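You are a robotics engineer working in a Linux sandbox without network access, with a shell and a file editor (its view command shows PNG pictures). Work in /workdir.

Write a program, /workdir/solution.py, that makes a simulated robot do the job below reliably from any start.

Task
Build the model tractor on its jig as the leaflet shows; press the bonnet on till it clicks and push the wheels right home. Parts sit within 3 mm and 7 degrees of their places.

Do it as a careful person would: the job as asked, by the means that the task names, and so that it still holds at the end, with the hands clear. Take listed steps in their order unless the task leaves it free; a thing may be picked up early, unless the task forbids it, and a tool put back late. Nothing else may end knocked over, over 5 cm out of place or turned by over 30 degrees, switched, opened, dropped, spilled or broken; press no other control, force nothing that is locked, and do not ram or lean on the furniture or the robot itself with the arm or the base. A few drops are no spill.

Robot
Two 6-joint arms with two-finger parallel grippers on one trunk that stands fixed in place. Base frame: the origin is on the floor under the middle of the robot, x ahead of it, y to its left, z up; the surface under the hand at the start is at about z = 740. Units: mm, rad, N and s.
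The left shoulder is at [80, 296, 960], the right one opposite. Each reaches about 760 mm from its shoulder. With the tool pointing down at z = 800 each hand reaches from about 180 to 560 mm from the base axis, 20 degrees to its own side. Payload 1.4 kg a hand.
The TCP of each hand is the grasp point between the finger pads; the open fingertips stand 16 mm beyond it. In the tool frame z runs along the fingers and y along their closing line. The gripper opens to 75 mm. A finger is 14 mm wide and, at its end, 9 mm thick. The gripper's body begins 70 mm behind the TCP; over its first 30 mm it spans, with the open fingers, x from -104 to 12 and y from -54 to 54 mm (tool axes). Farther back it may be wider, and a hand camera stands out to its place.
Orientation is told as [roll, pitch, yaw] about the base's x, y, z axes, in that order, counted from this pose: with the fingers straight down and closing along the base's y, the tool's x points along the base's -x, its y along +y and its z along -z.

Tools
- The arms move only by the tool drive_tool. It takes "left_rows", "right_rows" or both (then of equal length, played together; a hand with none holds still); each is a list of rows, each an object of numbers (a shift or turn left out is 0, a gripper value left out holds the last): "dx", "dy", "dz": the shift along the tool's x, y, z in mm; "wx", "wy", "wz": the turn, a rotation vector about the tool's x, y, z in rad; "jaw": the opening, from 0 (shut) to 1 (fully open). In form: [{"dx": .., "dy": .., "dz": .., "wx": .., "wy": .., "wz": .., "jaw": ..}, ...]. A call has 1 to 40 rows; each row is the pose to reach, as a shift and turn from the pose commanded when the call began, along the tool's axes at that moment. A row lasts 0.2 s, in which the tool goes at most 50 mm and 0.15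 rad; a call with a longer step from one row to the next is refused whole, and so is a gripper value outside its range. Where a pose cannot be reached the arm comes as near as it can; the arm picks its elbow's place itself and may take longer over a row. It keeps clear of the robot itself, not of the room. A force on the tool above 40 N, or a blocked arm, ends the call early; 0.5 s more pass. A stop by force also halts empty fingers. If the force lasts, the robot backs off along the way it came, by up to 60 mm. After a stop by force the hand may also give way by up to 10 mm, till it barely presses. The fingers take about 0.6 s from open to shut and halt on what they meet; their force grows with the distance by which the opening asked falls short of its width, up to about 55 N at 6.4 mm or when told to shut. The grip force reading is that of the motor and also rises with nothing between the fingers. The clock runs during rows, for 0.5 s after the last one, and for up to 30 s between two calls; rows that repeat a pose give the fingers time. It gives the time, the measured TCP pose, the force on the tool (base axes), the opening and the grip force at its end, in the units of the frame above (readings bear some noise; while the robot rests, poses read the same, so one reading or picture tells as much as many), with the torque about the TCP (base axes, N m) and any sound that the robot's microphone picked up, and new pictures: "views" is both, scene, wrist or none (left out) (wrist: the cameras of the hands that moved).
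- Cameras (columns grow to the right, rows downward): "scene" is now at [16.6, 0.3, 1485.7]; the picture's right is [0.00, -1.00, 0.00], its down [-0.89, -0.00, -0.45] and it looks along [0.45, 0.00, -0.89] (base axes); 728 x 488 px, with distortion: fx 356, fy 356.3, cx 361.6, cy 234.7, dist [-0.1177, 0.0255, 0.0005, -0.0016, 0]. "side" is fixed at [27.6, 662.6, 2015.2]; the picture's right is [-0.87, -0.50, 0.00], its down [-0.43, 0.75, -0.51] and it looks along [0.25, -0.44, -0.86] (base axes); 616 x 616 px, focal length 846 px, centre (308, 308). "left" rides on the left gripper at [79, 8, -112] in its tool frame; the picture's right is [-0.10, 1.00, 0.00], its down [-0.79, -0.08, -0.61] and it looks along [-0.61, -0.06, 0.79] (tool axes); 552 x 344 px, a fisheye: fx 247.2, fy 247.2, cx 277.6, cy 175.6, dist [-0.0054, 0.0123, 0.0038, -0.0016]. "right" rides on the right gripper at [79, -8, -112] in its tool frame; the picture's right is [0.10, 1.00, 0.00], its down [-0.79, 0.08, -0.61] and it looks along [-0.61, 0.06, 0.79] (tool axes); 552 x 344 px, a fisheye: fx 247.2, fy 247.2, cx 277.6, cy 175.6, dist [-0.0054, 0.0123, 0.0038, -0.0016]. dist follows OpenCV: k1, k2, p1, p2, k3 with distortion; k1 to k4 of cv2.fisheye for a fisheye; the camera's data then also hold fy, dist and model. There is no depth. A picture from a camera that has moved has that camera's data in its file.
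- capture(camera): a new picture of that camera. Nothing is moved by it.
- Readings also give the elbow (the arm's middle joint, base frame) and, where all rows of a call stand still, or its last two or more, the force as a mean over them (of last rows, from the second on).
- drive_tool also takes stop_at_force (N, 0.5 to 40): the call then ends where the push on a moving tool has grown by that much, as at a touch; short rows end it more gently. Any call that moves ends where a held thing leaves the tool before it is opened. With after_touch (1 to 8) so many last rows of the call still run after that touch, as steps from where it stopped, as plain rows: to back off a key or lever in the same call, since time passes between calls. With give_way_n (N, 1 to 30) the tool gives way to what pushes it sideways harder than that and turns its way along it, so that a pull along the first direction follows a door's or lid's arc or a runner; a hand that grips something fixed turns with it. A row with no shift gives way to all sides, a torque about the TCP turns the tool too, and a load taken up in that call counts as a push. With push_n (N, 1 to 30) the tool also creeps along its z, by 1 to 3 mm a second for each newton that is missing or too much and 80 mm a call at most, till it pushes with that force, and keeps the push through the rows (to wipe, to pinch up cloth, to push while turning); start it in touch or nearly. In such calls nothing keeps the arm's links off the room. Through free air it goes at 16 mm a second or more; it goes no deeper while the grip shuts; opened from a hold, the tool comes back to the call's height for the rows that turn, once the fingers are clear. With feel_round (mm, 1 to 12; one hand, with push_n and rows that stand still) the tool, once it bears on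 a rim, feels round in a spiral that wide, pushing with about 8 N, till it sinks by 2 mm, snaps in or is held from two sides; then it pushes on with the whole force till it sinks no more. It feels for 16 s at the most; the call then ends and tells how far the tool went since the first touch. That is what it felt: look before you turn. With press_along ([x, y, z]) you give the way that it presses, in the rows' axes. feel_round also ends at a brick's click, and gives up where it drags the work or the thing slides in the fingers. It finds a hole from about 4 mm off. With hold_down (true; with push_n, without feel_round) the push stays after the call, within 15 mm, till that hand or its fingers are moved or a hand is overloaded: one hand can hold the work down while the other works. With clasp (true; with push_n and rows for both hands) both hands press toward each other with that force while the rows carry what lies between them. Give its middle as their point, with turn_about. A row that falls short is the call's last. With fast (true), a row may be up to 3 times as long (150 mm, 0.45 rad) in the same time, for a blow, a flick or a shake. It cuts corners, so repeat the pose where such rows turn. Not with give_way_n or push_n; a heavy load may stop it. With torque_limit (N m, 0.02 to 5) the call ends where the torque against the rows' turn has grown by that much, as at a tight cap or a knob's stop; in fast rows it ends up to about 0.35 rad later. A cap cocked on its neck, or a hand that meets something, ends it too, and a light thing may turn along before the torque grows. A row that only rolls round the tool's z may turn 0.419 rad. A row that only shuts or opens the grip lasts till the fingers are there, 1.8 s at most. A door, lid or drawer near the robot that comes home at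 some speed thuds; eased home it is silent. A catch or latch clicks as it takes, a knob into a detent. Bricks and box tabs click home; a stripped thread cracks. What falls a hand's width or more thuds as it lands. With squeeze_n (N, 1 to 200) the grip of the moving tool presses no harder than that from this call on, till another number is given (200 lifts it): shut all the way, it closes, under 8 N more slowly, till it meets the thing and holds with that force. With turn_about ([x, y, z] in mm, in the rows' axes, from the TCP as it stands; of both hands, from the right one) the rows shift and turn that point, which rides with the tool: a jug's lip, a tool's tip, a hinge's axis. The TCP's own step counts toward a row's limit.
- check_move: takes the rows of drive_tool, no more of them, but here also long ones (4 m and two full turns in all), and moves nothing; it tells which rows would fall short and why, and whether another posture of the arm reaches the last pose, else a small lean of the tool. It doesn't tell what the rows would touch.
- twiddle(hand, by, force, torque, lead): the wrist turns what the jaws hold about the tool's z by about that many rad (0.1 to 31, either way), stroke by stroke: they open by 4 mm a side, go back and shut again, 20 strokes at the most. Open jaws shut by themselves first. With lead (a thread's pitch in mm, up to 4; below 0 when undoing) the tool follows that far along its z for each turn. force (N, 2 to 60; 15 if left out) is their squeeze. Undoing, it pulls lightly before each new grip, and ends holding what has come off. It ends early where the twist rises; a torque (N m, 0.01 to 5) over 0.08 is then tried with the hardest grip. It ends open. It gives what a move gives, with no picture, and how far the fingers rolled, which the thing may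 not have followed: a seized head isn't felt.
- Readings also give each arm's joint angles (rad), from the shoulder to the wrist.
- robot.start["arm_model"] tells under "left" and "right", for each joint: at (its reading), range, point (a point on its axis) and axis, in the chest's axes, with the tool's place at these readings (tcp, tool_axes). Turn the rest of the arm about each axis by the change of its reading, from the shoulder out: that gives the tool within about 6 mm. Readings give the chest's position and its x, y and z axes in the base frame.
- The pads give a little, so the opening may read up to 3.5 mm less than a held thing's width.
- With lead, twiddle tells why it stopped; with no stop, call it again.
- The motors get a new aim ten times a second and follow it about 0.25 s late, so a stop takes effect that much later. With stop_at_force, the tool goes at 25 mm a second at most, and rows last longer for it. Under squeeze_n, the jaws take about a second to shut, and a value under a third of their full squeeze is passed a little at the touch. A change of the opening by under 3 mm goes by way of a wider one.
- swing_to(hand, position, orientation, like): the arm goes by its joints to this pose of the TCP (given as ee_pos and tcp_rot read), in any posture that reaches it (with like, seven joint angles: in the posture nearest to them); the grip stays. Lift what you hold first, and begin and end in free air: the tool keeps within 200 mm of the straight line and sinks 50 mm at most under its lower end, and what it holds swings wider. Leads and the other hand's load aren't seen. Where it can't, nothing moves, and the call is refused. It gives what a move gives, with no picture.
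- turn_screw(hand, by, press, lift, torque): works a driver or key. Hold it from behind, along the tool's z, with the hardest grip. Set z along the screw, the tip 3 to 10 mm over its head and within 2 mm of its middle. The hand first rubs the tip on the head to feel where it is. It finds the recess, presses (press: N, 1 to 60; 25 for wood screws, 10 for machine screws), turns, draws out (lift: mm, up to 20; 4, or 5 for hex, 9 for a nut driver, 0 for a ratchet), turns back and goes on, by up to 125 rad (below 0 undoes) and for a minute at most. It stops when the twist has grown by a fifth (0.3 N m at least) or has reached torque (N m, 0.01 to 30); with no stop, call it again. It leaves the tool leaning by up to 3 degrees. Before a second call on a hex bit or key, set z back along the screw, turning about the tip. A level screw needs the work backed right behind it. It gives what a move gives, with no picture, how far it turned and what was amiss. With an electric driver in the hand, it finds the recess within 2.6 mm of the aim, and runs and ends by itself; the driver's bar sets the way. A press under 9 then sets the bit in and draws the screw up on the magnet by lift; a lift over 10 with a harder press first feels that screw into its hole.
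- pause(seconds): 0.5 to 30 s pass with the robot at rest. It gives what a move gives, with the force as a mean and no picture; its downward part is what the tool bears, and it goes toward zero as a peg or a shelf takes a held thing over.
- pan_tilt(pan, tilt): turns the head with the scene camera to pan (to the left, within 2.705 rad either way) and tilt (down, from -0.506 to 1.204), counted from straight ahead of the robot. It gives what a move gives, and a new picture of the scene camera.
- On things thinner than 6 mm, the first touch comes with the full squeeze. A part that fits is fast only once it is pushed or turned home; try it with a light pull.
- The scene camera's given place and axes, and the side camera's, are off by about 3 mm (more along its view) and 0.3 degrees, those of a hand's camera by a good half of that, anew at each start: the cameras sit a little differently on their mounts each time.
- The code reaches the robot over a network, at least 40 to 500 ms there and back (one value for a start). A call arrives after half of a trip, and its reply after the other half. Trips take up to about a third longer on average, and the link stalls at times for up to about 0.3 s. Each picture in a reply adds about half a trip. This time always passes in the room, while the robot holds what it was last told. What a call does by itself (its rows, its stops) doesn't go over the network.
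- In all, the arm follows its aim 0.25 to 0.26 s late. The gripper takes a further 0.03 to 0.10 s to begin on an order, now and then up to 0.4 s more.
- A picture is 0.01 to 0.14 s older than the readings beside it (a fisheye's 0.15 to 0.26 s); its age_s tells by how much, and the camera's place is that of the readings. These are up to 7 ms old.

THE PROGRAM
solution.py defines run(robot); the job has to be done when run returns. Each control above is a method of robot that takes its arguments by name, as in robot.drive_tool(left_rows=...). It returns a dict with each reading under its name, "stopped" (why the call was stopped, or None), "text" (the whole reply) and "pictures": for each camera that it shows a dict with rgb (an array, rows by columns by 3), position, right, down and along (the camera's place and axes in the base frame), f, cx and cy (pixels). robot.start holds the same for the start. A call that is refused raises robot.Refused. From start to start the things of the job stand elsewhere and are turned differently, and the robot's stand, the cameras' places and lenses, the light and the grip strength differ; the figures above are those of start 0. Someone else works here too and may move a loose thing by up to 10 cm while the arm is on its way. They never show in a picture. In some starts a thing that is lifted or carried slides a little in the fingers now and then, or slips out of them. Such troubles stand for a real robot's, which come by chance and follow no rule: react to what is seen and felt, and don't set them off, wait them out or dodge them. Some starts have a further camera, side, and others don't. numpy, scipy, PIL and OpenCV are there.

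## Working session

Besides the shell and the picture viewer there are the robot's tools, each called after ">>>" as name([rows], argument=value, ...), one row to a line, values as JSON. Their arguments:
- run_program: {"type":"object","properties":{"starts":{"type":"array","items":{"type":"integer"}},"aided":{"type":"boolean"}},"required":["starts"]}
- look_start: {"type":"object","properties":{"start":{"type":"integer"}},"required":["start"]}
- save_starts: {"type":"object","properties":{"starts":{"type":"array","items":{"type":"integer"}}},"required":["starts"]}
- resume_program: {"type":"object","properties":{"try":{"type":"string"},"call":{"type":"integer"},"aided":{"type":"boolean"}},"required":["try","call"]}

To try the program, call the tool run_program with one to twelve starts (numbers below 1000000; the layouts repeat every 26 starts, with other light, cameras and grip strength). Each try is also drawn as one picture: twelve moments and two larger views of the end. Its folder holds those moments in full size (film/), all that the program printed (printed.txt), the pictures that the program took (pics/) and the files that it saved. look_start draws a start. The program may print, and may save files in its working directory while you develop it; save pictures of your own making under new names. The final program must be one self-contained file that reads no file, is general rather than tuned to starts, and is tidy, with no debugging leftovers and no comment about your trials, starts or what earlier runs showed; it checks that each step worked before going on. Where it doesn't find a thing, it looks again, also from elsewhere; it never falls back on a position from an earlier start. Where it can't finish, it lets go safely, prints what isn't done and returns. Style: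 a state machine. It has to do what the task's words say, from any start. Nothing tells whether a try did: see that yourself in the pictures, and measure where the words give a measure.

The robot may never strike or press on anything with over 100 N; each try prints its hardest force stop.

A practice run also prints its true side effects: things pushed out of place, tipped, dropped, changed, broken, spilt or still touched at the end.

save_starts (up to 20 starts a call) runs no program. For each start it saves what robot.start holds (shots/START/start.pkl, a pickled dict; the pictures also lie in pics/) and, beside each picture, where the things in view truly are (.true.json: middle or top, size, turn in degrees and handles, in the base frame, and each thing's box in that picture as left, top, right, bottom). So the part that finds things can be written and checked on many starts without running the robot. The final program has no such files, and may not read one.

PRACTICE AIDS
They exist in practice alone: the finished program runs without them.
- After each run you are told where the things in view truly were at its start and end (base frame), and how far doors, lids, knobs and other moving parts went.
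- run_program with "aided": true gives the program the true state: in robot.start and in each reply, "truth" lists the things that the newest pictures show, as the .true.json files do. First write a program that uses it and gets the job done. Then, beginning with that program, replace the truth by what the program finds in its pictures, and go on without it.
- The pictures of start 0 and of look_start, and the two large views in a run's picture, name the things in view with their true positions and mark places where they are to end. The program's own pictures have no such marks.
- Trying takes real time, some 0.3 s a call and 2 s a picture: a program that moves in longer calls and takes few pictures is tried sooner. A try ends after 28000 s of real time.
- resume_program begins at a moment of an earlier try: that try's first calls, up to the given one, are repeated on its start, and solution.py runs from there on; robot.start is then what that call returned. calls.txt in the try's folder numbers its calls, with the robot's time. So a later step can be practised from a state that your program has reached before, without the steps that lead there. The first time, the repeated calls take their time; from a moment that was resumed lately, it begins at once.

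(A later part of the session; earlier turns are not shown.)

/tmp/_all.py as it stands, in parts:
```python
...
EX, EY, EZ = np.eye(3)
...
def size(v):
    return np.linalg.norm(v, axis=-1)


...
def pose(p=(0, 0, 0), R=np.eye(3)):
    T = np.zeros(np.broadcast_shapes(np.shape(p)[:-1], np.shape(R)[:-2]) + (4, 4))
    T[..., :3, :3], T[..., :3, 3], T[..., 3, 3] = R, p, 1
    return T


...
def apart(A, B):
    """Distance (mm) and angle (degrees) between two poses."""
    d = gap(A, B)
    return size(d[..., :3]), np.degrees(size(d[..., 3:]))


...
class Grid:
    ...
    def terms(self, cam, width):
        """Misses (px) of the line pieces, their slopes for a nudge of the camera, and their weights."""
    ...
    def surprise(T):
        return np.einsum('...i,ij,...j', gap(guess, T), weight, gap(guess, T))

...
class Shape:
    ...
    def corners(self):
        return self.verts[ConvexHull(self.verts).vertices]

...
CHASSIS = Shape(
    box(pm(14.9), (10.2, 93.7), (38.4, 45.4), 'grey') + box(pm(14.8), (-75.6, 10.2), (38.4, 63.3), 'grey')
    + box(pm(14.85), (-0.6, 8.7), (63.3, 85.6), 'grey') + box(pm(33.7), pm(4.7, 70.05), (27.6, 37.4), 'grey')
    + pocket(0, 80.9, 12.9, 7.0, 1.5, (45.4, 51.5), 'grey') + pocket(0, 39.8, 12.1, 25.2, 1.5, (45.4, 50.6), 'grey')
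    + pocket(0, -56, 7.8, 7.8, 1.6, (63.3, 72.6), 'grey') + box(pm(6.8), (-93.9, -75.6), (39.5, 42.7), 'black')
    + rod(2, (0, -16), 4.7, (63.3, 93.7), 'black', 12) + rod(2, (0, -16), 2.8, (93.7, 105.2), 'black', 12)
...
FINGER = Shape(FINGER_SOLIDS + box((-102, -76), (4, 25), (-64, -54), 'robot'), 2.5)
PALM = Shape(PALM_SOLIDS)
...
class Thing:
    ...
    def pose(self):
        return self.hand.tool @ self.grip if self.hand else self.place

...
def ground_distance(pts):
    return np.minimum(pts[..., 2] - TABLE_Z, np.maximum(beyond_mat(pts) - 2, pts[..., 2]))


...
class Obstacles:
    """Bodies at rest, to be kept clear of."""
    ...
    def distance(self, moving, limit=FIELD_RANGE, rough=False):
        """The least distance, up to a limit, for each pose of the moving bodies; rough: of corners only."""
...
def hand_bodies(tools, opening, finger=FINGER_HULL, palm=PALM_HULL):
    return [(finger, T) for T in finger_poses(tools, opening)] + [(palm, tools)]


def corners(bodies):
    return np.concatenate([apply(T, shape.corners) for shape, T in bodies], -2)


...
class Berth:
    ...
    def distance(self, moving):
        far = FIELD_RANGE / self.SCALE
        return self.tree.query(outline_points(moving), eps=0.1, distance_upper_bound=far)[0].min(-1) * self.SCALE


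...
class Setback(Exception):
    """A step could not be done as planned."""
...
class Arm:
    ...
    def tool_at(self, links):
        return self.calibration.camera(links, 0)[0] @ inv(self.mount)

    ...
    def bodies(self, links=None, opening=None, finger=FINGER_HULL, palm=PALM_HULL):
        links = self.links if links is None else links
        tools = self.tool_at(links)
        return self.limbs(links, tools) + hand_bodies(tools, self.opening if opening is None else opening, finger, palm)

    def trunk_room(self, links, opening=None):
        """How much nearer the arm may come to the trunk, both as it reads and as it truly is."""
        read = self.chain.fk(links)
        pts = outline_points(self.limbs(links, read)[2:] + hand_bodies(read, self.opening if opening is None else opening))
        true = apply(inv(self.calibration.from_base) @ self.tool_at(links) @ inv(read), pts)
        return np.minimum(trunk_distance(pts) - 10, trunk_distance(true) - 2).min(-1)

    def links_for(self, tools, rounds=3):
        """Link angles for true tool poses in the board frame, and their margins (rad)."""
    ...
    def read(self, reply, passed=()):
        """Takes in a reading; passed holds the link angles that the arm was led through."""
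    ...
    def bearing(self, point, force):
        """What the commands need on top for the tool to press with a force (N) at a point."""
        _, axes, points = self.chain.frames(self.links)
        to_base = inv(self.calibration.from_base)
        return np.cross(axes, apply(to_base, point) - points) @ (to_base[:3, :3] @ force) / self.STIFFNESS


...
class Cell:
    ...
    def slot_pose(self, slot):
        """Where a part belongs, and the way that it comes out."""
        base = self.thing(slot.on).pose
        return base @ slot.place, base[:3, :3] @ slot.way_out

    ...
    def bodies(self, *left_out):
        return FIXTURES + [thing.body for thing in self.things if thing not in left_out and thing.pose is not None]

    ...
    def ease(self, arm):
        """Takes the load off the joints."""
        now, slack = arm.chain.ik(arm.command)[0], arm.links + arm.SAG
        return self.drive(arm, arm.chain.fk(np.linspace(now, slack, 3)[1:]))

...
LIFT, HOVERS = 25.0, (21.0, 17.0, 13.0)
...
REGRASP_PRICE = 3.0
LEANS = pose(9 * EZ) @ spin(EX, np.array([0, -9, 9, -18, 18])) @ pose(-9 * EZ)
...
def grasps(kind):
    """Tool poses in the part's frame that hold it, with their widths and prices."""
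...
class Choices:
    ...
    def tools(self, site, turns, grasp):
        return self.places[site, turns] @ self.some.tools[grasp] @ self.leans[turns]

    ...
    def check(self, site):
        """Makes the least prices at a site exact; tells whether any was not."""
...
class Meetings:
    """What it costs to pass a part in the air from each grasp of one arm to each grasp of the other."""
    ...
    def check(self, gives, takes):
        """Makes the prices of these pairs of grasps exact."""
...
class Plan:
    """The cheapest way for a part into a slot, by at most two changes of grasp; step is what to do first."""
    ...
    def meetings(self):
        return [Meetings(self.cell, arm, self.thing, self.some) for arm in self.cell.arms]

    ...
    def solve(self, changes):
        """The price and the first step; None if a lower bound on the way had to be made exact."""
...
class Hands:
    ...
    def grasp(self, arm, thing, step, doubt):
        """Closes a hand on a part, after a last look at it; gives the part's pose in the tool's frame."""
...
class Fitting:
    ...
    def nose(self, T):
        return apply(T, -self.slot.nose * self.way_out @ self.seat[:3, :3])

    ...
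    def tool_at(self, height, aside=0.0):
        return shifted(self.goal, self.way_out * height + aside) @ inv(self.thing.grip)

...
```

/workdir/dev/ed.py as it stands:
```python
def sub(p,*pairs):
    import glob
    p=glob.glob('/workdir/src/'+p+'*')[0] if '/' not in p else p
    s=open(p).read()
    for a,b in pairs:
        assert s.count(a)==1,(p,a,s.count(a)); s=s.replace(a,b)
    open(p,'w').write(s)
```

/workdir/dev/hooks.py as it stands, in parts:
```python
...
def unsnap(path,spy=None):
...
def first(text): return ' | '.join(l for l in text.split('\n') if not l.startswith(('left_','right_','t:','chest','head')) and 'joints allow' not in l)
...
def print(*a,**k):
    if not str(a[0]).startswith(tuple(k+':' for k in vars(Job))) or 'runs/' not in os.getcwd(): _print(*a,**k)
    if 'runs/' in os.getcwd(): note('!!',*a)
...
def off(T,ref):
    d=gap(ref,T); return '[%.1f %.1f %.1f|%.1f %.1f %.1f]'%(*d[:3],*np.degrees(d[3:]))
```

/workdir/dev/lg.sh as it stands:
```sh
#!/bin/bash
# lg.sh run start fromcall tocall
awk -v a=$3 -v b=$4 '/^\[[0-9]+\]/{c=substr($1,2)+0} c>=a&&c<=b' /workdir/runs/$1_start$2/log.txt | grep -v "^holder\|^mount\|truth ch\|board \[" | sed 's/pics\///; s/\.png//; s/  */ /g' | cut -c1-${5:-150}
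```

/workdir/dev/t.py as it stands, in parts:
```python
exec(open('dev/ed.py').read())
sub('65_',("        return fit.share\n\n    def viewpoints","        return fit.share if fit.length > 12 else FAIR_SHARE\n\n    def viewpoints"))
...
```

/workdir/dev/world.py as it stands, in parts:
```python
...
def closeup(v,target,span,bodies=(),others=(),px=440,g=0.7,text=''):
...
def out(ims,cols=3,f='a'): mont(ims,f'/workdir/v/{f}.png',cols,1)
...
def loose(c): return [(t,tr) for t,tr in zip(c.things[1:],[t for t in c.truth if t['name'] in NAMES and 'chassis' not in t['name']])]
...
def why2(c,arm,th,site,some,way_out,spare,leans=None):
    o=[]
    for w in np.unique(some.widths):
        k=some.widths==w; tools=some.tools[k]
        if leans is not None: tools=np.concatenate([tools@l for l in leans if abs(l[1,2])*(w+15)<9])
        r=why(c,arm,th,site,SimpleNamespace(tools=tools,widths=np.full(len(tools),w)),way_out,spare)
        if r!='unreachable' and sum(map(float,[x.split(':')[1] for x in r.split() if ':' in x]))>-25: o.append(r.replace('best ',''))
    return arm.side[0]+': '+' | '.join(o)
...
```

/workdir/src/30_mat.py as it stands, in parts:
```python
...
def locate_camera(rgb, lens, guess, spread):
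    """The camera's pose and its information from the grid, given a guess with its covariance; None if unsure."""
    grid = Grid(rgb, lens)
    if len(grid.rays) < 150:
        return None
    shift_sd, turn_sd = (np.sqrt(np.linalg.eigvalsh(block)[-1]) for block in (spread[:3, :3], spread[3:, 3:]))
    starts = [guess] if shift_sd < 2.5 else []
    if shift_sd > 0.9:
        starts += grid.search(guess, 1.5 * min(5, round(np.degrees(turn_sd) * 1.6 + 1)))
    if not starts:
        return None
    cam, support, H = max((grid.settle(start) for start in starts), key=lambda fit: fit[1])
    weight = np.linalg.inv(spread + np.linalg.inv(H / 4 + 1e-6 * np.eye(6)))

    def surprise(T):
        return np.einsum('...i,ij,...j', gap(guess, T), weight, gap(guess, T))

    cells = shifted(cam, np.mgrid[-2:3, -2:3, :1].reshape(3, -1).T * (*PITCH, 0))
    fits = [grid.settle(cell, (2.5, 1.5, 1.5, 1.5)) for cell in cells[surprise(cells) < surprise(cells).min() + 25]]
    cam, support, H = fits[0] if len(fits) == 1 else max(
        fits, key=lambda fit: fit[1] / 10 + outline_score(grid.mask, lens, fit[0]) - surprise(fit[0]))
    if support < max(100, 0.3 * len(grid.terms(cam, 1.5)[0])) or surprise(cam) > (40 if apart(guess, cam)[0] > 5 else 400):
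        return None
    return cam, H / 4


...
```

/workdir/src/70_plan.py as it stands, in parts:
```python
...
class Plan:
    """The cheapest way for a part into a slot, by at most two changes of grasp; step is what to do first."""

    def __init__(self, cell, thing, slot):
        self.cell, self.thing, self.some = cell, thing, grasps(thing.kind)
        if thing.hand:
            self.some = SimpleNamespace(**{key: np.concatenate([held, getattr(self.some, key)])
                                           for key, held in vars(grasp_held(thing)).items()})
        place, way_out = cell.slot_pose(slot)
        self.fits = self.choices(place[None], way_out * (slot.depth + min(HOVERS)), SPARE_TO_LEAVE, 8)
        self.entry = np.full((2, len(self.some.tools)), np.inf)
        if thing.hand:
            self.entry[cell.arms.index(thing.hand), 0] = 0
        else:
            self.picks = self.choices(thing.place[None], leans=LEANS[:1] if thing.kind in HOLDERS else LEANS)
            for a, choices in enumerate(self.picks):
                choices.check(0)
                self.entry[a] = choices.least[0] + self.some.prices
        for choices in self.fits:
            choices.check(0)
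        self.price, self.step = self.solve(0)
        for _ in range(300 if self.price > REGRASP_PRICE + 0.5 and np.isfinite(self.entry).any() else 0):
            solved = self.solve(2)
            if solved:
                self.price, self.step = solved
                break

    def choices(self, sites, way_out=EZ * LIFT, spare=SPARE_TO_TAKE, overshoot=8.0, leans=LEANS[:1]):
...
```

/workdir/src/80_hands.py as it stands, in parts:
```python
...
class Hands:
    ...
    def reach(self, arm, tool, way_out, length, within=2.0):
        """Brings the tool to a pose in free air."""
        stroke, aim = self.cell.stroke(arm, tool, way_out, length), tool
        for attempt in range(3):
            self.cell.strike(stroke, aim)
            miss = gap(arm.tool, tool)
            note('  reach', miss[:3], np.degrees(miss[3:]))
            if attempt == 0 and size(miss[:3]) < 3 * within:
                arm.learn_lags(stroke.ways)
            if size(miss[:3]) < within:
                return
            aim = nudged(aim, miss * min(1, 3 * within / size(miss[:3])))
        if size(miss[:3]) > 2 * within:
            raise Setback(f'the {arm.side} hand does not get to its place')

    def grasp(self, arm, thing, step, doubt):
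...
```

View /workdir/v/a.png

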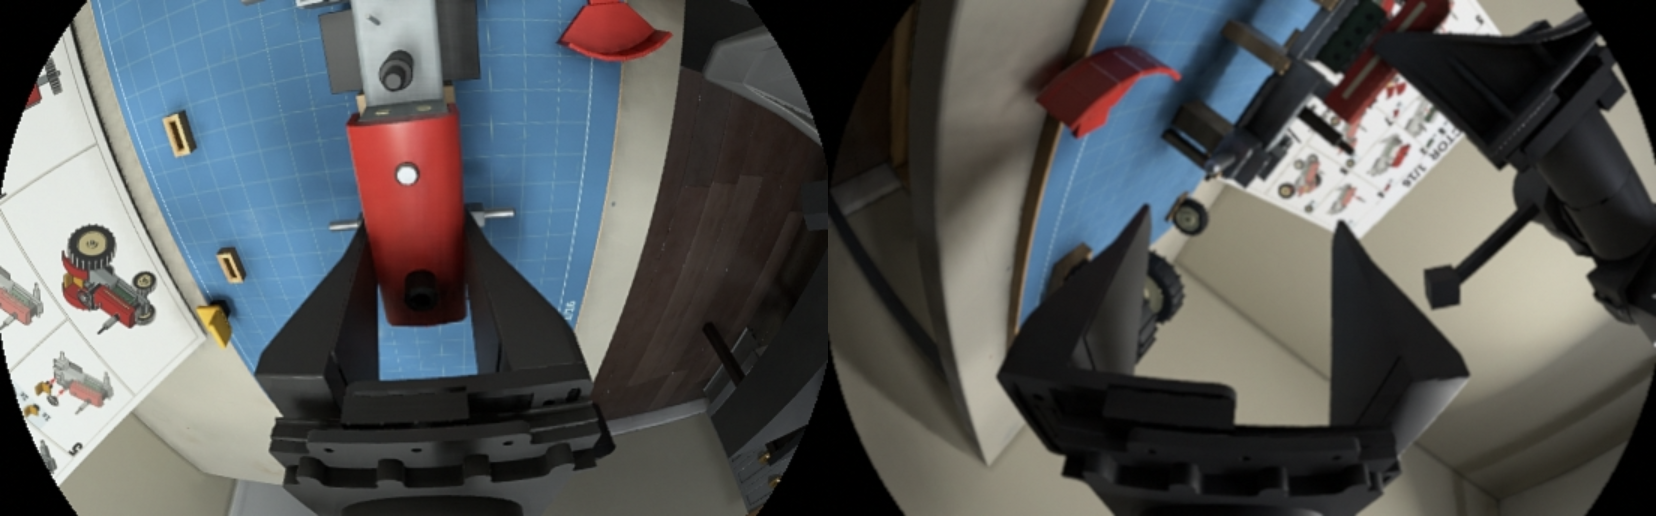

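```bash
cd /workdir; cat > dev/t2.py <<'EOF'
exec(open('/workdir/dev/world.py').read())
j=unsnap(f'/workdir/runs/032_start3/snap_0724_rec*.pkl')[0]; c=j.cell; p=j.part; a=p.hand
print([v.trust for v in c.views[-10:]], a.side, np.round(a.tool,2), a.links, a.chain.lo, a.chain.hi)
ims=[]
for v in c.views[-8:]:
    ims.append(closeup(v,np.array([-20,40,45.]),190,[(CHASSIS,pose())],[],px=420))
out(ims,4)
j=unsnap(f'/workdir/runs/032_start3/snap_0712_push*.pkl')[0]; c=j.cell; p=j.part; a=p.hand; F=j.fitting
print(np.round(F.tool_at(0),2)); l,m=a.links_for(F.tool_at(0)); print(l,m,a.trunk_room(l),a.bearing(F.nose(p.pose),-F.way_out*3)*1000)
mv=a.bodies(l); print([round(float(ground_distance(corners([b])).min()),1) for b in mv],[round(float(Obstacles(c.bodies(p)).distance([b])),1) for b in mv])
for f in (3,4.8,6.6): print(off(a.tool_at(l+a.bearing(F.nose(p.pose),-F.way_out*f)),a.tool_at(l)))
EOF
OMP_NUM_THREADS=1 python3 dev/t2.py; grep -n "" runs/032_start3/calls.txt | sed -n '712,726p' | cut -c1-200
```

```text
[1.0, 1.0, 1.0, 1.0, 1.0, 1.0, 1.0, 1.0, 0.3, 0.3] left [[  0.    1.    0.1 -22.3]
 [  0.9   0.   -0.5  85.7]
 [ -0.5   0.1  -0.9  59.1]
 [  0.    0.    0.    1. ]] [ 0.7  0.4  2.   0.3  1.2 -0.9] [-2.6 -1.5  0.  -1.5  0.  -2.1] [3.  2.1 3.1 1.5 3.1 2.1]
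[[ -0.    1.    0.  -40.4]
 [  0.9   0.   -0.5  79.5]
 [ -0.5   0.   -0.9  57.2]
 [  0.    0.    0.    1. ]]
[ 0.7  0.4  2.1  0.3  1.2 -0.8] 0.7887419842857949 108.93664495000087 [-10.7  -5.  -11.8 -38.7  70.7 -29.8]
712:712 1277.2 s capture
713:713 1278.0 s check_move
714:714 1280.7 s drive_tool
715:715 1280.9 s capture
716:716 1281.2 s capture
717:717 1282.0 s check_move
718:718 1284.3 s drive_tool
719:719 1284.5 s capture
720:720 1284.9 s capture
721:721 1285.6 s check_move
722:722 1287.7 s drive_tool
723:723 1287.9 s capture
724:724 1288.3 s capture
725:725 1289.1 s check_move
726:726 1292.8 s drive_toolTraceback (most recent call last):
  File "/workdir/dev/t2.py", line 10, in <module>
    mv=a.bodies(l); print([round(float(ground_distance(corners([b])).min()),1) for b in mv],[round(float(Obstacles(c.bodies(p)).distance([b])),1) for b in mv])
                                                                                                   ~~~~~^^^^^^^^^^^^^^^^^^^^^^^^^^^^^^^^^^^^^^
TypeError: only length-1 arrays can be converted to Python scalars
```

View /workdir/v/a.png

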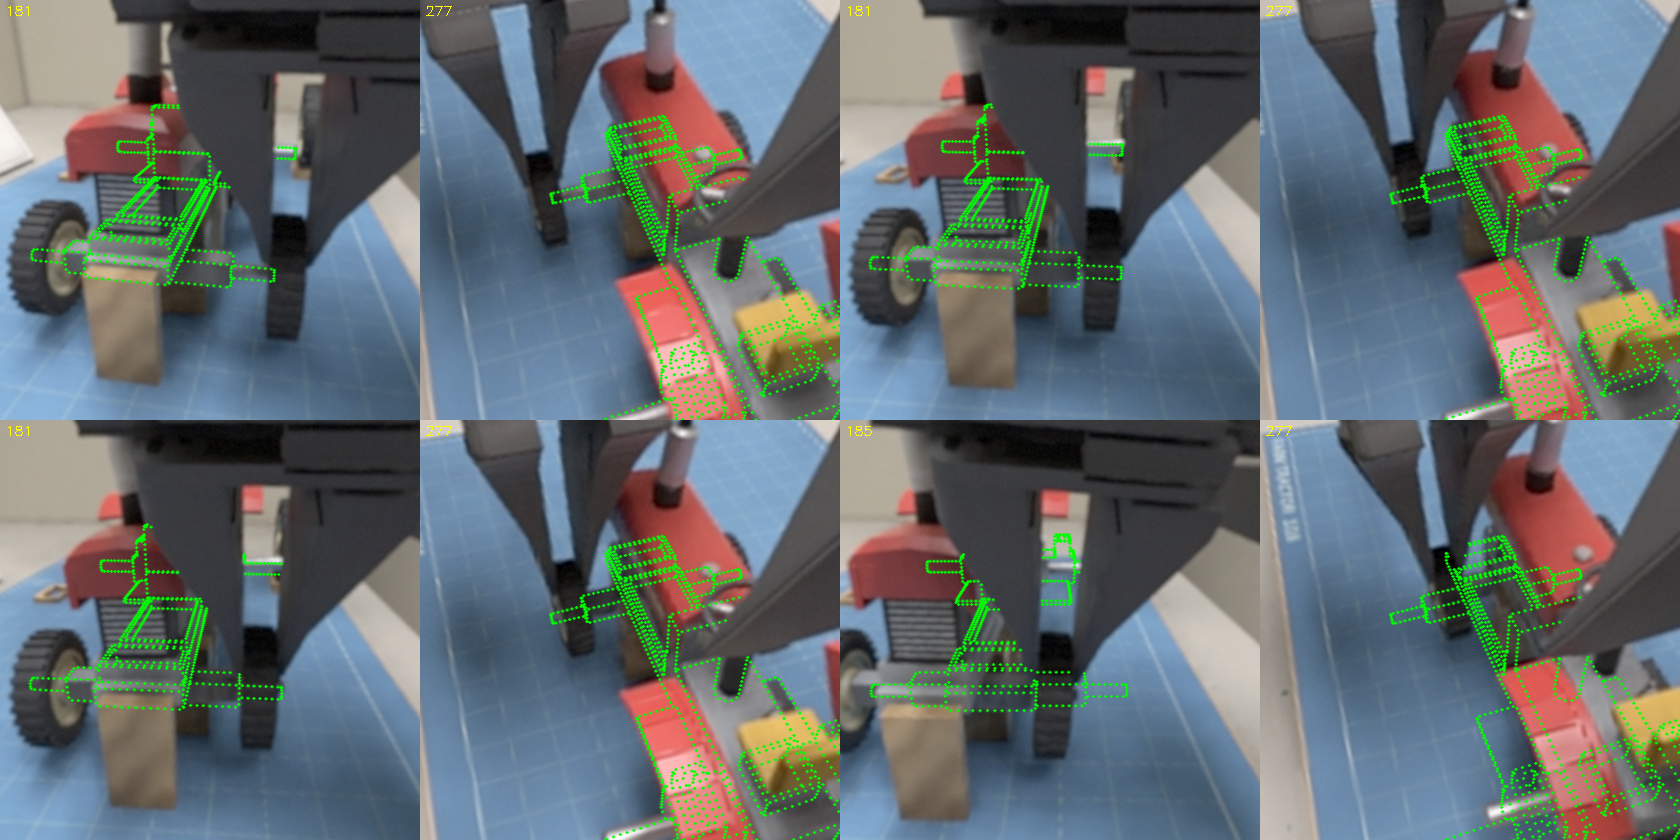

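```bash
cd /workdir; cat > dev/t3.py <<'EOF'
exec(open('/workdir/dev/world.py').read())
j=unsnap(f'/workdir/runs/032_start3/snap_0404_take*.pkl')[0]; c=j.cell; p=j.part; st=j.step; a=st.arm
tool=p.pose@st.grasp@st.lean; print(np.round(tool,2),st.width,st.opening, ground_distance(corners(hand_bodies(tool,st.opening,FINGER,PALM))).min())
j=unsnap(f'/workdir/runs/032_start3/snap_0414_rec*.pkl')[0]; c=j.cell; a=c.arms[0]; p=j.part
print([v.trust for v in c.views[-4:]],np.round(a.tool,2), a.opening, a.stopped_at['text'][:900])
print(ground_distance(corners(hand_bodies(a.tool,st.opening,FINGER,PALM))).min())
out([cv2.resize(v.rgb[:,:,::-1],None,fx=1.5,fy=1.5) for v in c.views[-1:]]+[closeup(c.views[-1],p.middle,90,[p.body],px=516)],2)
EOF
OMP_NUM_THREADS=1 python3 dev/t3.py; sed -n '404,418p' runs/032_start3/calls.txt; cat src/55_*
```

```text
[[ -1.   -0.    0.  -40.3]
 [ -0.    1.   -0.  384.3]
 [ -0.   -0.   -1.    6. ]
 [  0.    0.    0.    1. ]] 33.8 47.8 1.321274314362304
[1.0, 1.0, 1.0, 1.0] [[  0.5  -0.8   0.  -36.6]
 [ -0.8  -0.5  -0.  386.9]
 [  0.   -0.   -1.    9.5]
 [  0.    0.    0.    1. ]] 33.5 t: 700.9
left_ee_pos: [332.4, 336.8, 754.2]
left_tcp_rot: [0.007, -0.014, 2.101]
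left_force: [-0.9, 0.9, 3.1]
left_mean force: [-2.86, 1.6, 18.77]
left_moment: [0.1, -0.06, 0.02]
left_gripper_width: 33.5
left_grip_force: 2.6
left_joint angles: [-0.283, 0.394, 0.0, 2.389, 0.368, 1.583, 1.819]
left_elbow: [177.0, 332.0, 1204.0]
right_ee_pos: [296.1, -370.2, 1114.4]
right_tcp_rot: [0.003, -0.539, -0.292]
right_force: [0.2, -0.7, 0.0]
right_mean force: [1.14, 0.04, 0.39]
right_moment: [-0.02, -0.02, 0.01]
right_gripper_width: 47.9
right_grip_force: 0.1
right_joint angles: [-0.291, -0.29, 0.0, 1.559, 1.333, 1.567, 0.0]
right_elbow: [9.3, -281.9, 1214.2]
left joints allow a turn about the tool's z of: [4.014, -0.175]
chest position: [-0.2, 0.0, 959.9]
chest axes: [[1.0, 0.0, 0.0001], [0.0, 1.0, 0.0001], [-0.0001, -0.0001, 1.0]]
head pan, tilt: [-0.002, 1.049]
stops so far: 1, the hardest at 40
4.49663952260782
404 678.1 s capture
405 679.6 s check_move
406 684.7 s drive_tool
407 684.9 s capture
408 685.2 s check_move
409 689.1 s drive_tool
410 689.3 s check_move
411 694.2 s drive_tool
412 694.4 s check_move
413 699.3 s drive_tool
414 700.9 s drive_tool
415 701.8 s swing_to
416 702.9 s drive_tool
417 703.1 s check_move
418 705.8 s drive_tool
# ----------------------------------------------------------------------------------------------
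# The things of the job, and the room that they leave to the arms
# ----------------------------------------------------------------------------------------------
class Thing:
    """A part: at a place of its own, or held by a hand (then grip is its pose in the tool's frame)."""

    def __init__(self, kind, place=None):
        self.kind, self.shape, self.place = kind, SHAPES[kind], place
        self.hand = self.grip = self.first_grip = self.width = self.slot = self.overview = None
        self.examined = False

    @property
    def pose(self):
        return self.hand.tool @ self.grip if self.hand else self.place

    @property
    def body(self):
        return self.shape, self.pose

    @property
    def middle(self):
        return apply(self.pose, self.shape.middle)

    def hold(self, hand, grip, width):
        self.hand, self.grip, self.first_grip, self.width, self.overview = hand, grip, grip, width, None

    def drop(self):
        print(f'the {self.kind} has left the {self.hand.side} hand')
        self.place, self.hand, self.examined = self.pose, None, False

    def forget(self):
        self.place = self.hand = self.grip = self.slot = None
        self.examined = False


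def ground_distance(pts):
    return np.minimum(pts[..., 2] - TABLE_Z, np.maximum(beyond_mat(pts) - 2, pts[..., 2]))


def furniture_distance(pts):
    """From the leaflet, which stands behind the board, and from the wall."""
    x, y, z = np.moveaxis(pts, -1, 0)
    return np.minimum(np.maximum(np.maximum(217 + 0.344 * z - 0.94 * x, np.abs(y) - 212), z - 255), y - SIDE_WALL)


def trunk_distance(pts):
    """From the robot's own deck and the stands of its arms, for points in the base frame."""
    beyond = np.abs(pts) - (160, 420, 870)
    deck = size(np.maximum(beyond, 0)) + np.minimum(beyond.max(-1), 0)
    return np.minimum(deck, np.maximum(np.hypot(pts[..., 0] - 60, np.abs(pts[..., 1]) - 300) - 70, pts[..., 2] - 1000))


class Obstacles:
    """Bodies at rest, to be kept clear of."""

    def __init__(self, bodies):
        self.shapes = [shape for shape, _ in bodies]
        self.inverses = inv(np.array([T for _, T in bodies]))
        self.middles = np.array([apply(T, shape.middle) for shape, T in bodies])
        self.lo, self.hi, self.radii = (np.array([getattr(shape, key) for shape in self.shapes])[:, None]
                                        for key in ('lo', 'hi', 'radius'))

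    def distance(self, moving, limit=FIELD_RANGE, rough=False):
        """The least distance, up to a limit, for each pose of the moving bodies; rough: of corners only."""
        least = np.full(len(moving[0][1]), limit)
        for shape, poses in moving:
            middles = apply(self.inverses, apply(poses, shape.middle))
            near = size(np.maximum(np.maximum(self.lo - middles, middles - self.hi), 0)) < shape.radius + limit
            if near.any():
                near &= shape.outside(apply(inv(poses), self.middles)).T < self.radii + limit
            for i in np.nonzero(near.any(1))[0]:
                other, close = self.shapes[i], np.nonzero(near[i] & (least > -2))[0]
                ours, theirs = (shape.corners, other.corners) if rough else (shape.skin, other.skin)
                for first in range(0, len(close), 200):
                    some = close[first:first + 200]
                    there = self.inverses[i] @ poses[some]
                    least[some] = np.minimum.reduce([least[some], other.nearness(there, ours, limit),
                                                     shape.nearness(inv(there), theirs, limit)])
        return least


def hand_bodies(tools, opening, finger=FINGER_HULL, palm=PALM_HULL):
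    return [(finger, T) for T in finger_poses(tools, opening)] + [(palm, tools)]


def corners(bodies):
    return np.concatenate([apply(T, shape.corners) for shape, T in bodies], -2)


def outline_points(bodies):
    return np.concatenate([apply(T, shape.sparse_skin) for shape, T in bodies], -2)


class Berth:
    """The robot keeps its arms much farther apart than their size asks; so distances from an arm count for less."""

    SCALE = 0.37

    def __init__(self, bodies):
        self.tree = KDTree(np.vstack([apply(T, shape.skin) for shape, T in bodies]))

    def distance(self, moving):
        far = FIELD_RANGE / self.SCALE
        return self.tree.query(outline_points(moving), eps=0.1, distance_upper_bound=far)[0].min(-1) * self.SCALE
```

View /workdir/v/a.png

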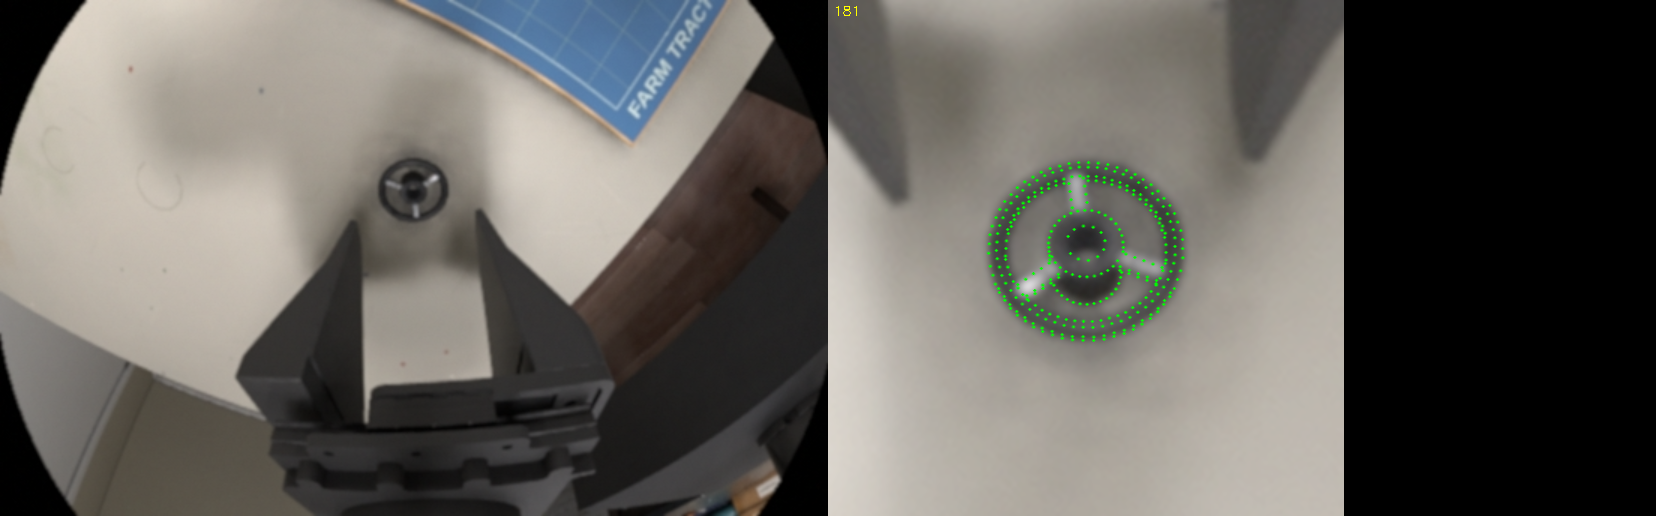

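```bash
cd /workdir; bash dev/lg.sh 032 18 575 720 170 | head -70; cat dev/s2.py; ls runs/032_start18/snap_059*
```

```text
[578] tick_off mudguard, left
[578] choose front wheel, right
[583] examine front wheel, right
 identify front wheel front wheel q0.70 e0.77 (135.6 -135.1 23.6|90.0 -0.0 -0.2)
[591] make_room front wheel, right
!! make_room: no grasp takes the front wheel to its place
[591] recover front wheel, right
[591] choose front wheel, right
[594] examine front wheel, right
 identify front wheel front wheel q0.72 e0.74 (135.5 -135.0 23.7|89.9 0.3 0.1)
[602] make_room front wheel, right
!! make_room: no grasp takes the front wheel to its place
[602] recover front wheel, right
[602] choose front wheel, right
[605] examine front wheel, right
 identify front wheel front wheel q0.71 e0.73 (135.3 -135.2 23.7|90.0 0.7 0.3)
[613] make_room front wheel, right
!! make_room: no grasp takes the front wheel to its place
[613] recover front wheel, right
[613] choose front wheel, right
[616] examine front wheel, right
 identify front wheel front wheel q0.80 e0.75 (135.5 -135.3 23.6|90.0 -0.5 0.2)
[624] make_room front wheel, right
!! make_room: no grasp takes the front wheel to its place
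[624] recover front wheel, right
[624] choose front wheel, right
[627] examine front wheel, right
 identify front wheel front wheel q0.69 e0.75 (135.5 -135.2 23.7|90.1 -0.5 0.2)
[635] make_room front wheel, right
!! make_room: no grasp takes the front wheel to its place
[635] recover front wheel, right
[635] choose front wheel, right
[638] examine front wheel, right
 identify front wheel front wheel q0.71 e0.74 (135.7 -135.1 23.6|90.0 -0.3 0.6)
[646] give_up front wheel, right
!! SKIP front wheel, right
[646] choose front wheel, left
 plan 0.2 take/right insert/right
 plan 0.9 take/right insert/right
 plan 0.2 take/right insert/right
[649] take front wheel, left
 refit (-0.0 -0.1 0.1|-0.1 -0.6 -0.1) 0.70 155 700_right
 reach [-0.6 -2.6 -5.1] [-0.2 0.4 -0.4]
 reach [-1. 1. -0.4] [-0.2 0.3 -0.1]
 width 46.4 of 47.0 (0.0 -0.9 0.8|-0.2 0.1 -0.0)
 grip (0.1 -0.1 0.6|0.0 -0.8 -0.0) [62.1 63.3 21.5 62.1] 167 708_right
 plan 0.1 insert/right
[660] insert front wheel, left
 grip (1.0 0.1 0.0|-0.0 1.0 -0.1) [58.7 58.1 57.8 58.5] 212 714_left
[666] enter front wheel, left
 hover [-22.0 -0.8 -0.4|0.1 0.3 0.1] 0.58 bias [-0.9 -0.6 -0.4] [0.1 0.2 0.2] base 0.63 (0.5 0.1 -0.2|0.2 -0.0 0.2) 2
 peck [0. 0. 0.] -1.7 [-0. -0.1 -0.1] [-14.7 -0.1 -0.1|-0.3 -0.2 0.8] 0.58 0.62 722_left
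 wiggle -7.4 [-0. -0.1 -0.5] 0.57 0.62 (0.2 -0.2 0.1|0.1 0.0 -0.4)
[678] push_home front wheel, left
 pressed 3 [-0.1 -0.2 0.0|0.1 0.2 -0.2] 0.57 [-9.1, -9.0, 1.1] base (0.1 -0.2 0.1|0.1 -0.0 -0.3) 730_left
[682] release front wheel, left
 leaves 26.0 0.0 [ 5.9 10.9 12.7 12.7 14. 16.4 20. 22. ]
 seating front wheel, left [-0.2 0.2 -0.6|0.0 -0.1 0.3] 0.67 217 737_left
[688] tick_off front wheel, left
[688] choose rear wheel, right
 plan 1.1 take/right insert/right
[693] examine rear wheel, right
 identify rear wheel rear wheel q0.74 e0.64 (20.4 -249.9 41.3|90.2 0.1 -0.0)
 plan 1.1 take/right insert/right
[699] take rear wheel, right
 refit (-0.7 0.1 0.7|0.0 0.0 -0.5) 0.77 128 751_right
 reach [-3.4 -1.6 -2.7] [-0.1 0.4 -0.4]
 reach [ 0.6 0.4 -1. ] [0. 0.2 0.1]
 width 21.4 of 20.5 (-1.4 -0.2 -0.7|-0.3 0.0 0.2)
 grip (-0.4 0.8 1.8|-0.3 -0.1 -0.1) [65.5 64.3 57.9 65.5] 100 759_right
exec(open('/workdir/dev/world.py').read())
for run,s,i in (('030',3,-1),('030',6,0),('028',23,0)):
  j=unsnap(sorted(glob.glob(f'/workdir/runs/{run}_start{s}/snap_*make_room.pkl'))[i])[0]; c=j.cell; p=j.part; sl=j.todo[0]; some=grasps(p.kind)
  print(s,sl.name)
  place,wo=c.slot_pose(sl)
  for a in c.arms:
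    if i==0: print('  take',why2(c,a,p,p.place,some,EZ*LIFT,7,LEANS))
    else: print('  fit ',why2(c,a,p,place,some,wo*(sl.depth+13),1))
  print([ (t.kind,t.middle) for t in c.things if t.place is not None and size(t.middle-p.middle)<90])
runs/032_start18/snap_0591_choose.pkl
runs/032_start18/snap_0591_make_room.pkl
runs/032_start18/snap_0591_plan.pkl
runs/032_start18/snap_0591_recover.pkl
runs/032_start18/snap_0594_examine.pkl
```

```bash
cd /workdir; cat > dev/s2.py <<'EOF'
exec(open('/workdir/dev/world.py').read())
for arg in sys.argv[1:]:
  run,s,call=arg.split(':')
  j=unsnap(sorted(glob.glob(f'/workdir/runs/{run}_start{s}/snap_{call}*.pkl'))[0])[0]; c=j.cell; p=j.part; sl=j.todo[0]; some=grasps(p.kind)
  print(s,sl.name,c.board[:3,3])
  place,wo=c.slot_pose(sl)
  for a in c.arms:
    if not p.hand: print('  take',why2(c,a,p,p.place,some,EZ*LIFT,7,LEANS))
    print('  fit ',why2(c,a,p,place,some,wo*(sl.depth+13),1))
  P=Plan(c,p,sl); print(P.price,[np.isfinite(e).sum() for e in P.entry],[(np.isfinite(f.least[0]).sum(),f.least[0].min()) for f in P.fits])
  for f in P.fits:
    i=np.argsort(f.least[0])[:5]; print([(round(float(f.least[0][k]),1),P.some.widths[k],np.round(f.tools(0,f.prices[0,:,k].argmin(),k)[:3,2],2)) for k in i if np.isfinite(f.least[0][k])])
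  print([ (t.kind,t.middle) for t in c.things if t.place is not None and size(t.middle-p.middle)<90])
EOF
OMP_NUM_THREADS=1 timeout 500 python3 dev/s2.py 032:18:0591_make; grep -n "def symmetries" -A22 src/*
```

```text
18 front wheel, right [518.2  52.1 744.9]
  take l: 0/668 w47 z[ 0.8 -0.3 -0.5] obst:-5.9
  fit  l: 0/1148 w12 z[ 0.  -0.9 -0.4] reach:-4.3 obst:-7.1 | 12/764 w47 z[ 0.2 -0.9 -0.5] 
  take r: 196/976 w12 z[ 0.3  0.7 -0.7]  | 32/1048 w47 z[ 0.6 -0.  -0.8] 
  fit  r: 0/282 w12 z[-0.   0.9 -0.3] bulk:-15.8 obst:-6.2 | 0/1000 w47 z[ 0.9  0.  -0.5] obst:-5.0
inf [np.int64(0), np.int64(24)] [(np.int64(8), np.float64(1.1436791672416513)), (np.int64(0), np.float64(inf))]
[(1.1, np.float64(47.0), array([ 0.3, -0.8, -0.5])), (1.1, np.float64(47.0), array([ 0.3, -0.8, -0.5])), (1.1, np.float64(47.0), array([ 0.3, -0.8, -0.5])), (1.1, np.float64(47.0), array([ 0.3, -0.8, -0.5])), (1.4, np.float64(47.0), array([ 0.2, -0.8, -0.5]))]
[]
[('front wheel', array([ 135.6, -135.1,   23.6]))]
src/52_search.py:18:def symmetries(kind):
src/52_search.py-19-    return SYMMETRIES.get(kind, pose()[None])
src/52_search.py-20-
src/52_search.py-21-
src/52_search.py-22-def beyond_mat(pts):
src/52_search.py-23-    return np.maximum(MAT_LO - pts[..., :2], pts[..., :2] - MAT_HI).max(-1)
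src/52_search.py-24-
src/52_search.py-25-
src/52_search.py-26-def set_down(shape, T):
src/52_search.py-27-    """The pose raised or lowered till the shape touches the mat or the table."""
src/52_search.py-28-    pts = apply(T, shape.skin)
src/52_search.py-29-    return shifted(T, EZ * (np.where(beyond_mat(pts) > 0, TABLE_Z, 0) - pts[..., 2]).max(-1)[..., None])
src/52_search.py-30-
src/52_search.py-31-
src/52_search.py-32-@lru_cache
src/52_search.py-33-def rests(kind):
src/52_search.py-34-    """The turns in which a part can lie on level ground, each with the angle that it takes to tip it over."""
src/52_search.py-35-    shape, found = SHAPES[kind], []
src/52_search.py-36-    hulls = [ConvexHull(v) for v, _ in shape.solids]
src/52_search.py-37-    centre = np.average([hull.points.mean(0) for hull in hulls], 0, [hull.volume for hull in hulls])
src/52_search.py-38-    for plane in np.unique(ConvexHull(shape.corners).equations.round(3), axis=0):
src/52_search.py-39-        down, height = unit(plane[:3]), -plane[:3] @ centre - plane[3]
src/52_search.py-40-        R = Rotation.align_vectors([-EZ], [down])[0].as_matrix()
```

```bash
cd /workdir; cat > dev/t4.py <<'EOF'
exec(open('/workdir/dev/world.py').read())
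j=unsnap(sorted(glob.glob(f'/workdir/runs/032_start18/snap_0591_make*.pkl'))[0])[0]; c=j.cell; p=j.part; sl=j.todo[0]
n=[0]; so=Plan.solve
def s2(self,k): n[0]+=1; return so(self,k)
Plan.solve=s2
t=time.time(); P=Plan(c,p,sl); print(n,time.time()-t,P.price)
some=P.some
g=np.nonzero(np.isfinite(P.entry[1]))[0]; print('takes',[(some.widths[i],round(P.entry[1][i],1),np.round(some.tools[i][:3,2],2)) for i in g])
f=np.nonzero(np.isfinite(P.fits[0].least[0]))[0]; print('fits',[(some.widths[i],np.round(some.tools[i][:3,2],2),np.round(some.tools[i][:3,0],2)) for i in f])
M=P.meetings[1]; N=len(some.widths); print(len(M.turns),len(M.held_out))
cols=np.concatenate([f+N*k for k in range(len(M.turns))]); print(M.exact[np.ix_(g,cols)].mean(),np.isfinite(M.prices[np.ix_(g,cols)]).mean())
M=Meetings(c,c.arms[1],p,some); gg,cc=np.meshgrid(g,cols,indexing='ij'); ok=np.isfinite(M.prices[gg,cc]); print(ok.sum())
t=time.time(); M.check(gg[ok],cc[ok]); print(time.time()-t,np.isfinite(M.prices[gg,cc]).sum(),M.prices[gg,cc].min(), len(M.spots))
EOF
OMP_NUM_THREADS=1 timeout 500 python3 dev/t4.py; sed -n 1,17p src/52_*
```

```text
[16] 1.676504373550415 inf
takes [(np.float64(47.0), np.float64(5.8), array([-0.5,  0. , -0.9])), (np.float64(47.0), np.float64(0.4), array([-0.6,  0. , -0.8])), (np.float64(47.0), np.float64(0.0), array([-0.6,  0. , -0.8])), (np.float64(47.0), np.float64(0.4), array([-0.7,  0. , -0.7])), (np.float64(47.0), np.float64(0.1), array([-0.8,  0. , -0.6])), (np.float64(47.0), np.float64(1.0), array([-0.8,  0. , -0.6])), (np.float64(47.0), np.float64(1.0), array([-0.8,  0. ,  0.6])), (np.float64(47.0), np.float64(0.1), array([-0.8,  0. ,  0.6])), (np.float64(47.0), np.float64(0.4), array([-0.7,  0. ,  0.7])), (np.float64(47.0), np.float64(0.0), array([-0.6,  0. ,  0.8])), (np.float64(47.0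), np.float64(0.4), array([-0.6,  0. ,  0.8])), (np.float64(47.0), np.float64(5.8), array([-0.5,  0. ,  0.9])), (np.float64(47.0), np.float64(5.8), array([0.5, 0. , 0.9])), (np.float64(47.0), np.float64(0.4), array([0.6, 0. , 0.8])), (np.float64(47.0), np.float64(0.0), array([0.6, 0. , 0.8])), (np.float64(47.0), np.float64(0.4), array([0.7, 0. , 0.7])), (np.float64(47.0), np.float64(0.1), array([0.8, 0. , 0.6])), (np.float64(47.0), np.float64(1.0), array([0.8, 0. , 0.6])), (np.float64(47.0), np.float64(1.0), array([ 0.8,  0. , -0.6])), (np.float64(47.0), np.float64(0.1), array([ 0.8,  0. , -0.6])), (np.float64(47.0), np.float64(0.4), array([ 0.7,  0. , -0.7])), (np.float64(47.0), np.float64(0.0), array([ 0.6,  0. , -0.8])), (np.float64(47.0), np.float64(0.4), array([ 0.6,  0. , -0.8])), (np.float64(47.0), np.float64(5.8), array([ 0.5,  0. , -0.9]))]
fits [(np.float64(47.0), array([-0.2,  0. , -1. ]), array([ 1. ,  0. , -0.2])), (np.float64(47.0), array([-0.3,  0. , -1. ]), array([ 1. ,  0. , -0.3])), (np.float64(47.0), array([-0.3,  0. ,  1. ]), array([ 1. , -0. ,  0.3])), (np.float64(47.0), array([-0.2,  0. ,  1. ]), array([ 1. , -0. ,  0.2])), (np.float64(47.0), array([0.2, 0. , 1. ]), array([-1. ,  0. ,  0.2])), (np.float64(47.0), array([0.3, 0. , 1. ]), array([-1. ,  0. ,  0.3])), (np.float64(47.0), array([ 0.3,  0. , -1. ]), array([-1. ,  0. , -0.3])), (np.float64(47.0), array([ 0.2,  0. , -1. ]), array([-1. ,  0. , -0.2]))]
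16 222
1.0 0.0
2352
0.11307287216186523 0 inf 0
# ----------------------------------------------------------------------------------------------
# Recognising a loose part: how it may rest, and which of these poses explains the colours best
# ----------------------------------------------------------------------------------------------
def turns_about(axis, count):
    return spin(axis, np.arange(count) * 360 / count)


def wheel_turns(count):
    return np.concatenate([turns_about(EX, count), turns_about(EX, count) @ spin(EZ, 180)])


SYMMETRIES = {'engine': turns_about(EZ, 2), 'radiator': turns_about(EZ, 2), 'exhaust': turns_about(EZ, 24),
              'steering wheel': turns_about(EZ, 3), 'front wheel': wheel_turns(24), 'rear wheel': wheel_turns(120)}
MAIN_PAINTS = {'rear wheel': 'black', 'bonnet': 'red', 'front wheel': 'black', 'mudguard': 'red', 'engine': 'green',
               'seat': 'yellow', 'radiator': 'black', 'steering wheel': 'black', 'exhaust': 'black'}
```

```bash
cd /workdir; cat > /tmp/e1.py <<'EOF'
exec(open('dev/ed.py').read())
sub('70_',
('''"""The cheapest way for a part into a slot, by at most two changes of grasp; step is what to do first."""''',
 '''"""The cheapest way for a part into a slot, by at most three changes of grasp; step is what to do first."""'''),
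('''        for _ in range(300 if self.price > REGRASP_PRICE + 0.5 and np.isfinite(self.entry).any() else 0):
            solved = self.solve(2)
            if solved:
                self.price, self.step = solved
                break
''','''        for changes, worth_it in ((2, REGRASP_PRICE + 0.5), (3, 4 * REGRASP_PRICE)):
            if self.price > worth_it and np.isfinite(self.entry).any():
                self.price, self.step = next(filter(None, map(self.solve, [changes] * 300)), (self.price, self.step))
'''))
sub('30_',
('''    if support < max(100, 0.3 * len(grid.terms(cam, 1.5)[0])) or surprise(cam) > (40 if apart(guess, cam)[0] > 5 else 400):
        return None
''','''    share = support / max(len(grid.terms(cam, 1.5)[0]), 1)
    if support < 100 or share < 0.3 or surprise(cam) > (40 if apart(guess, cam)[0] > 2.5 + 8 * share else 1300 * share):
        return None
'''))
sub('80_',
('''        if size(miss[:3]) > 2 * within:
            raise Setback(f'the {arm.side} hand does not get to its place')
''','''        self.cell.ease(arm)
        if size(miss[:3]) > 2 * within:
            raise Setback(f'the {arm.side} hand does not get to its place')
'''))
EOF
python3 /tmp/e1.py; cat > dev/t4.py <<'EOF'
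exec(open('/workdir/dev/world.py').read())
j=unsnap(sorted(glob.glob(f'/workdir/runs/032_start18/snap_0591_make*.pkl'))[0])[0]; c=j.cell; p=j.part; sl=j.todo[0]
n=[0]; so=Plan.solve
def s2(self,k): n[0]+=1; return so(self,k)
Plan.solve=s2
for p in [t for t in c.loose() if t.kind==p.kind]:
  t=time.time(); P=Plan(c,p,sl); print(n,time.time()-t,P.price)
EOF
OMP_NUM_THREADS=1 timeout 500 python3 dev/t4.py; grep -h -B4 "does not get to its place" runs/032_*/log.txt runs/030_*/log.txt | cut -c1-120
```

```text
[307] 9.048465013504028 10.8663788708304
[508] 6.348673343658447 11.105102769059588
  refit (-0.4 -0.2 0.0|-0.2 0.1 -0.0) 0.62 145 pics/487_left.png
  reach [ 1.9 -3.9 -4.6] [ 0.7 -0.5 -0.4]
  reach [-1.3 -2.2 -3.9] [ 0.3  0.2 -0.6]
  reach [-0.4 -1.5 -4. ] [ 0.7 -0.  -0. ]
!! take: the left hand does not get to its place
--
  refit (-0.1 0.0 -0.0|-0.0 -0.0 -0.1) 0.74 119 pics/522_right.png
  reach [-4.3  1.  -4.6] [0.1 0.9 0.3]
  reach [4.4 0.1 1.3] [-0.1 -1.  -0.1]
  reach [-4.4 -0.2 -1.6] [ 0.3  0.9 -0.2]
!! take: the right hand does not get to its place
--
  refit (0.3 -0.2 0.2|-0.0 -0.2 0.5) 0.79 83 pics/918_left.png
  reach [ 7.7  0.3 -9.6] [-0.5 -3.2 -0.9]
  reach [ 2.8 -1.  -6.1] [-0.4 -1.3 -0.2]
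  reach [1.8 4.7 7.7] [0.9 0.4 0.3]
!! take: the left hand does not get to its place
--
  refit (-0.1 0.0 -0.0|0.2 0.1 -0.0) 0.80 140 pics/469_left.png
  reach [-11.7   4.6 -13.2] [0.3 1.  0.1]
  reach [-10.2   3.  -16. ] [ 0.8  1.4 -0.1]
  reach [-5.5  2.2 -3.7] [0.2 0.5 0.1]
!! take: the left hand does not get to its place
--
  refit (0.1 0.1 0.2|-0.0 0.2 0.2) 0.75 111 pics/490_right.png
  reach [ -3.8   8.1 -13.4] [-0.1  1.8 -0. ]
  reach [-3.1  5.6 -8.5] [0.4 1.2 0.2]
  reach [-0.5  2.1 -3.6] [0.1 0.6 0.1]
!! take: the right hand does not get to its place
--
  refit (-0.0 -0.0 -0.1|-0.2 0.4 -0.4) 0.75 143 pics/671_left.png
  reach [-12.5  11.7  -9.5] [1.1 1.1 0.1]
  reach [-8.7  8.5 -6. ] [ 0.9  0.6 -0.1]
  reach [-6.   5.3 -4.7] [0.6 0.5 0.2]
!! take: the left hand does not get to its place
--
  refit (-0.6 -0.1 -0.2|0.3 0.0 -0.2) 0.75 134 pics/694_left.png
  reach [-11.   11.6  -9. ] [1.2 0.5 0.3]
  reach [-6.6  8.  -6.3] [0.7 0.3 0.2]
  reach [-5.   4.2 -3. ] [0.5 0.  0.2]
!! take: the left hand does not get to its place
```

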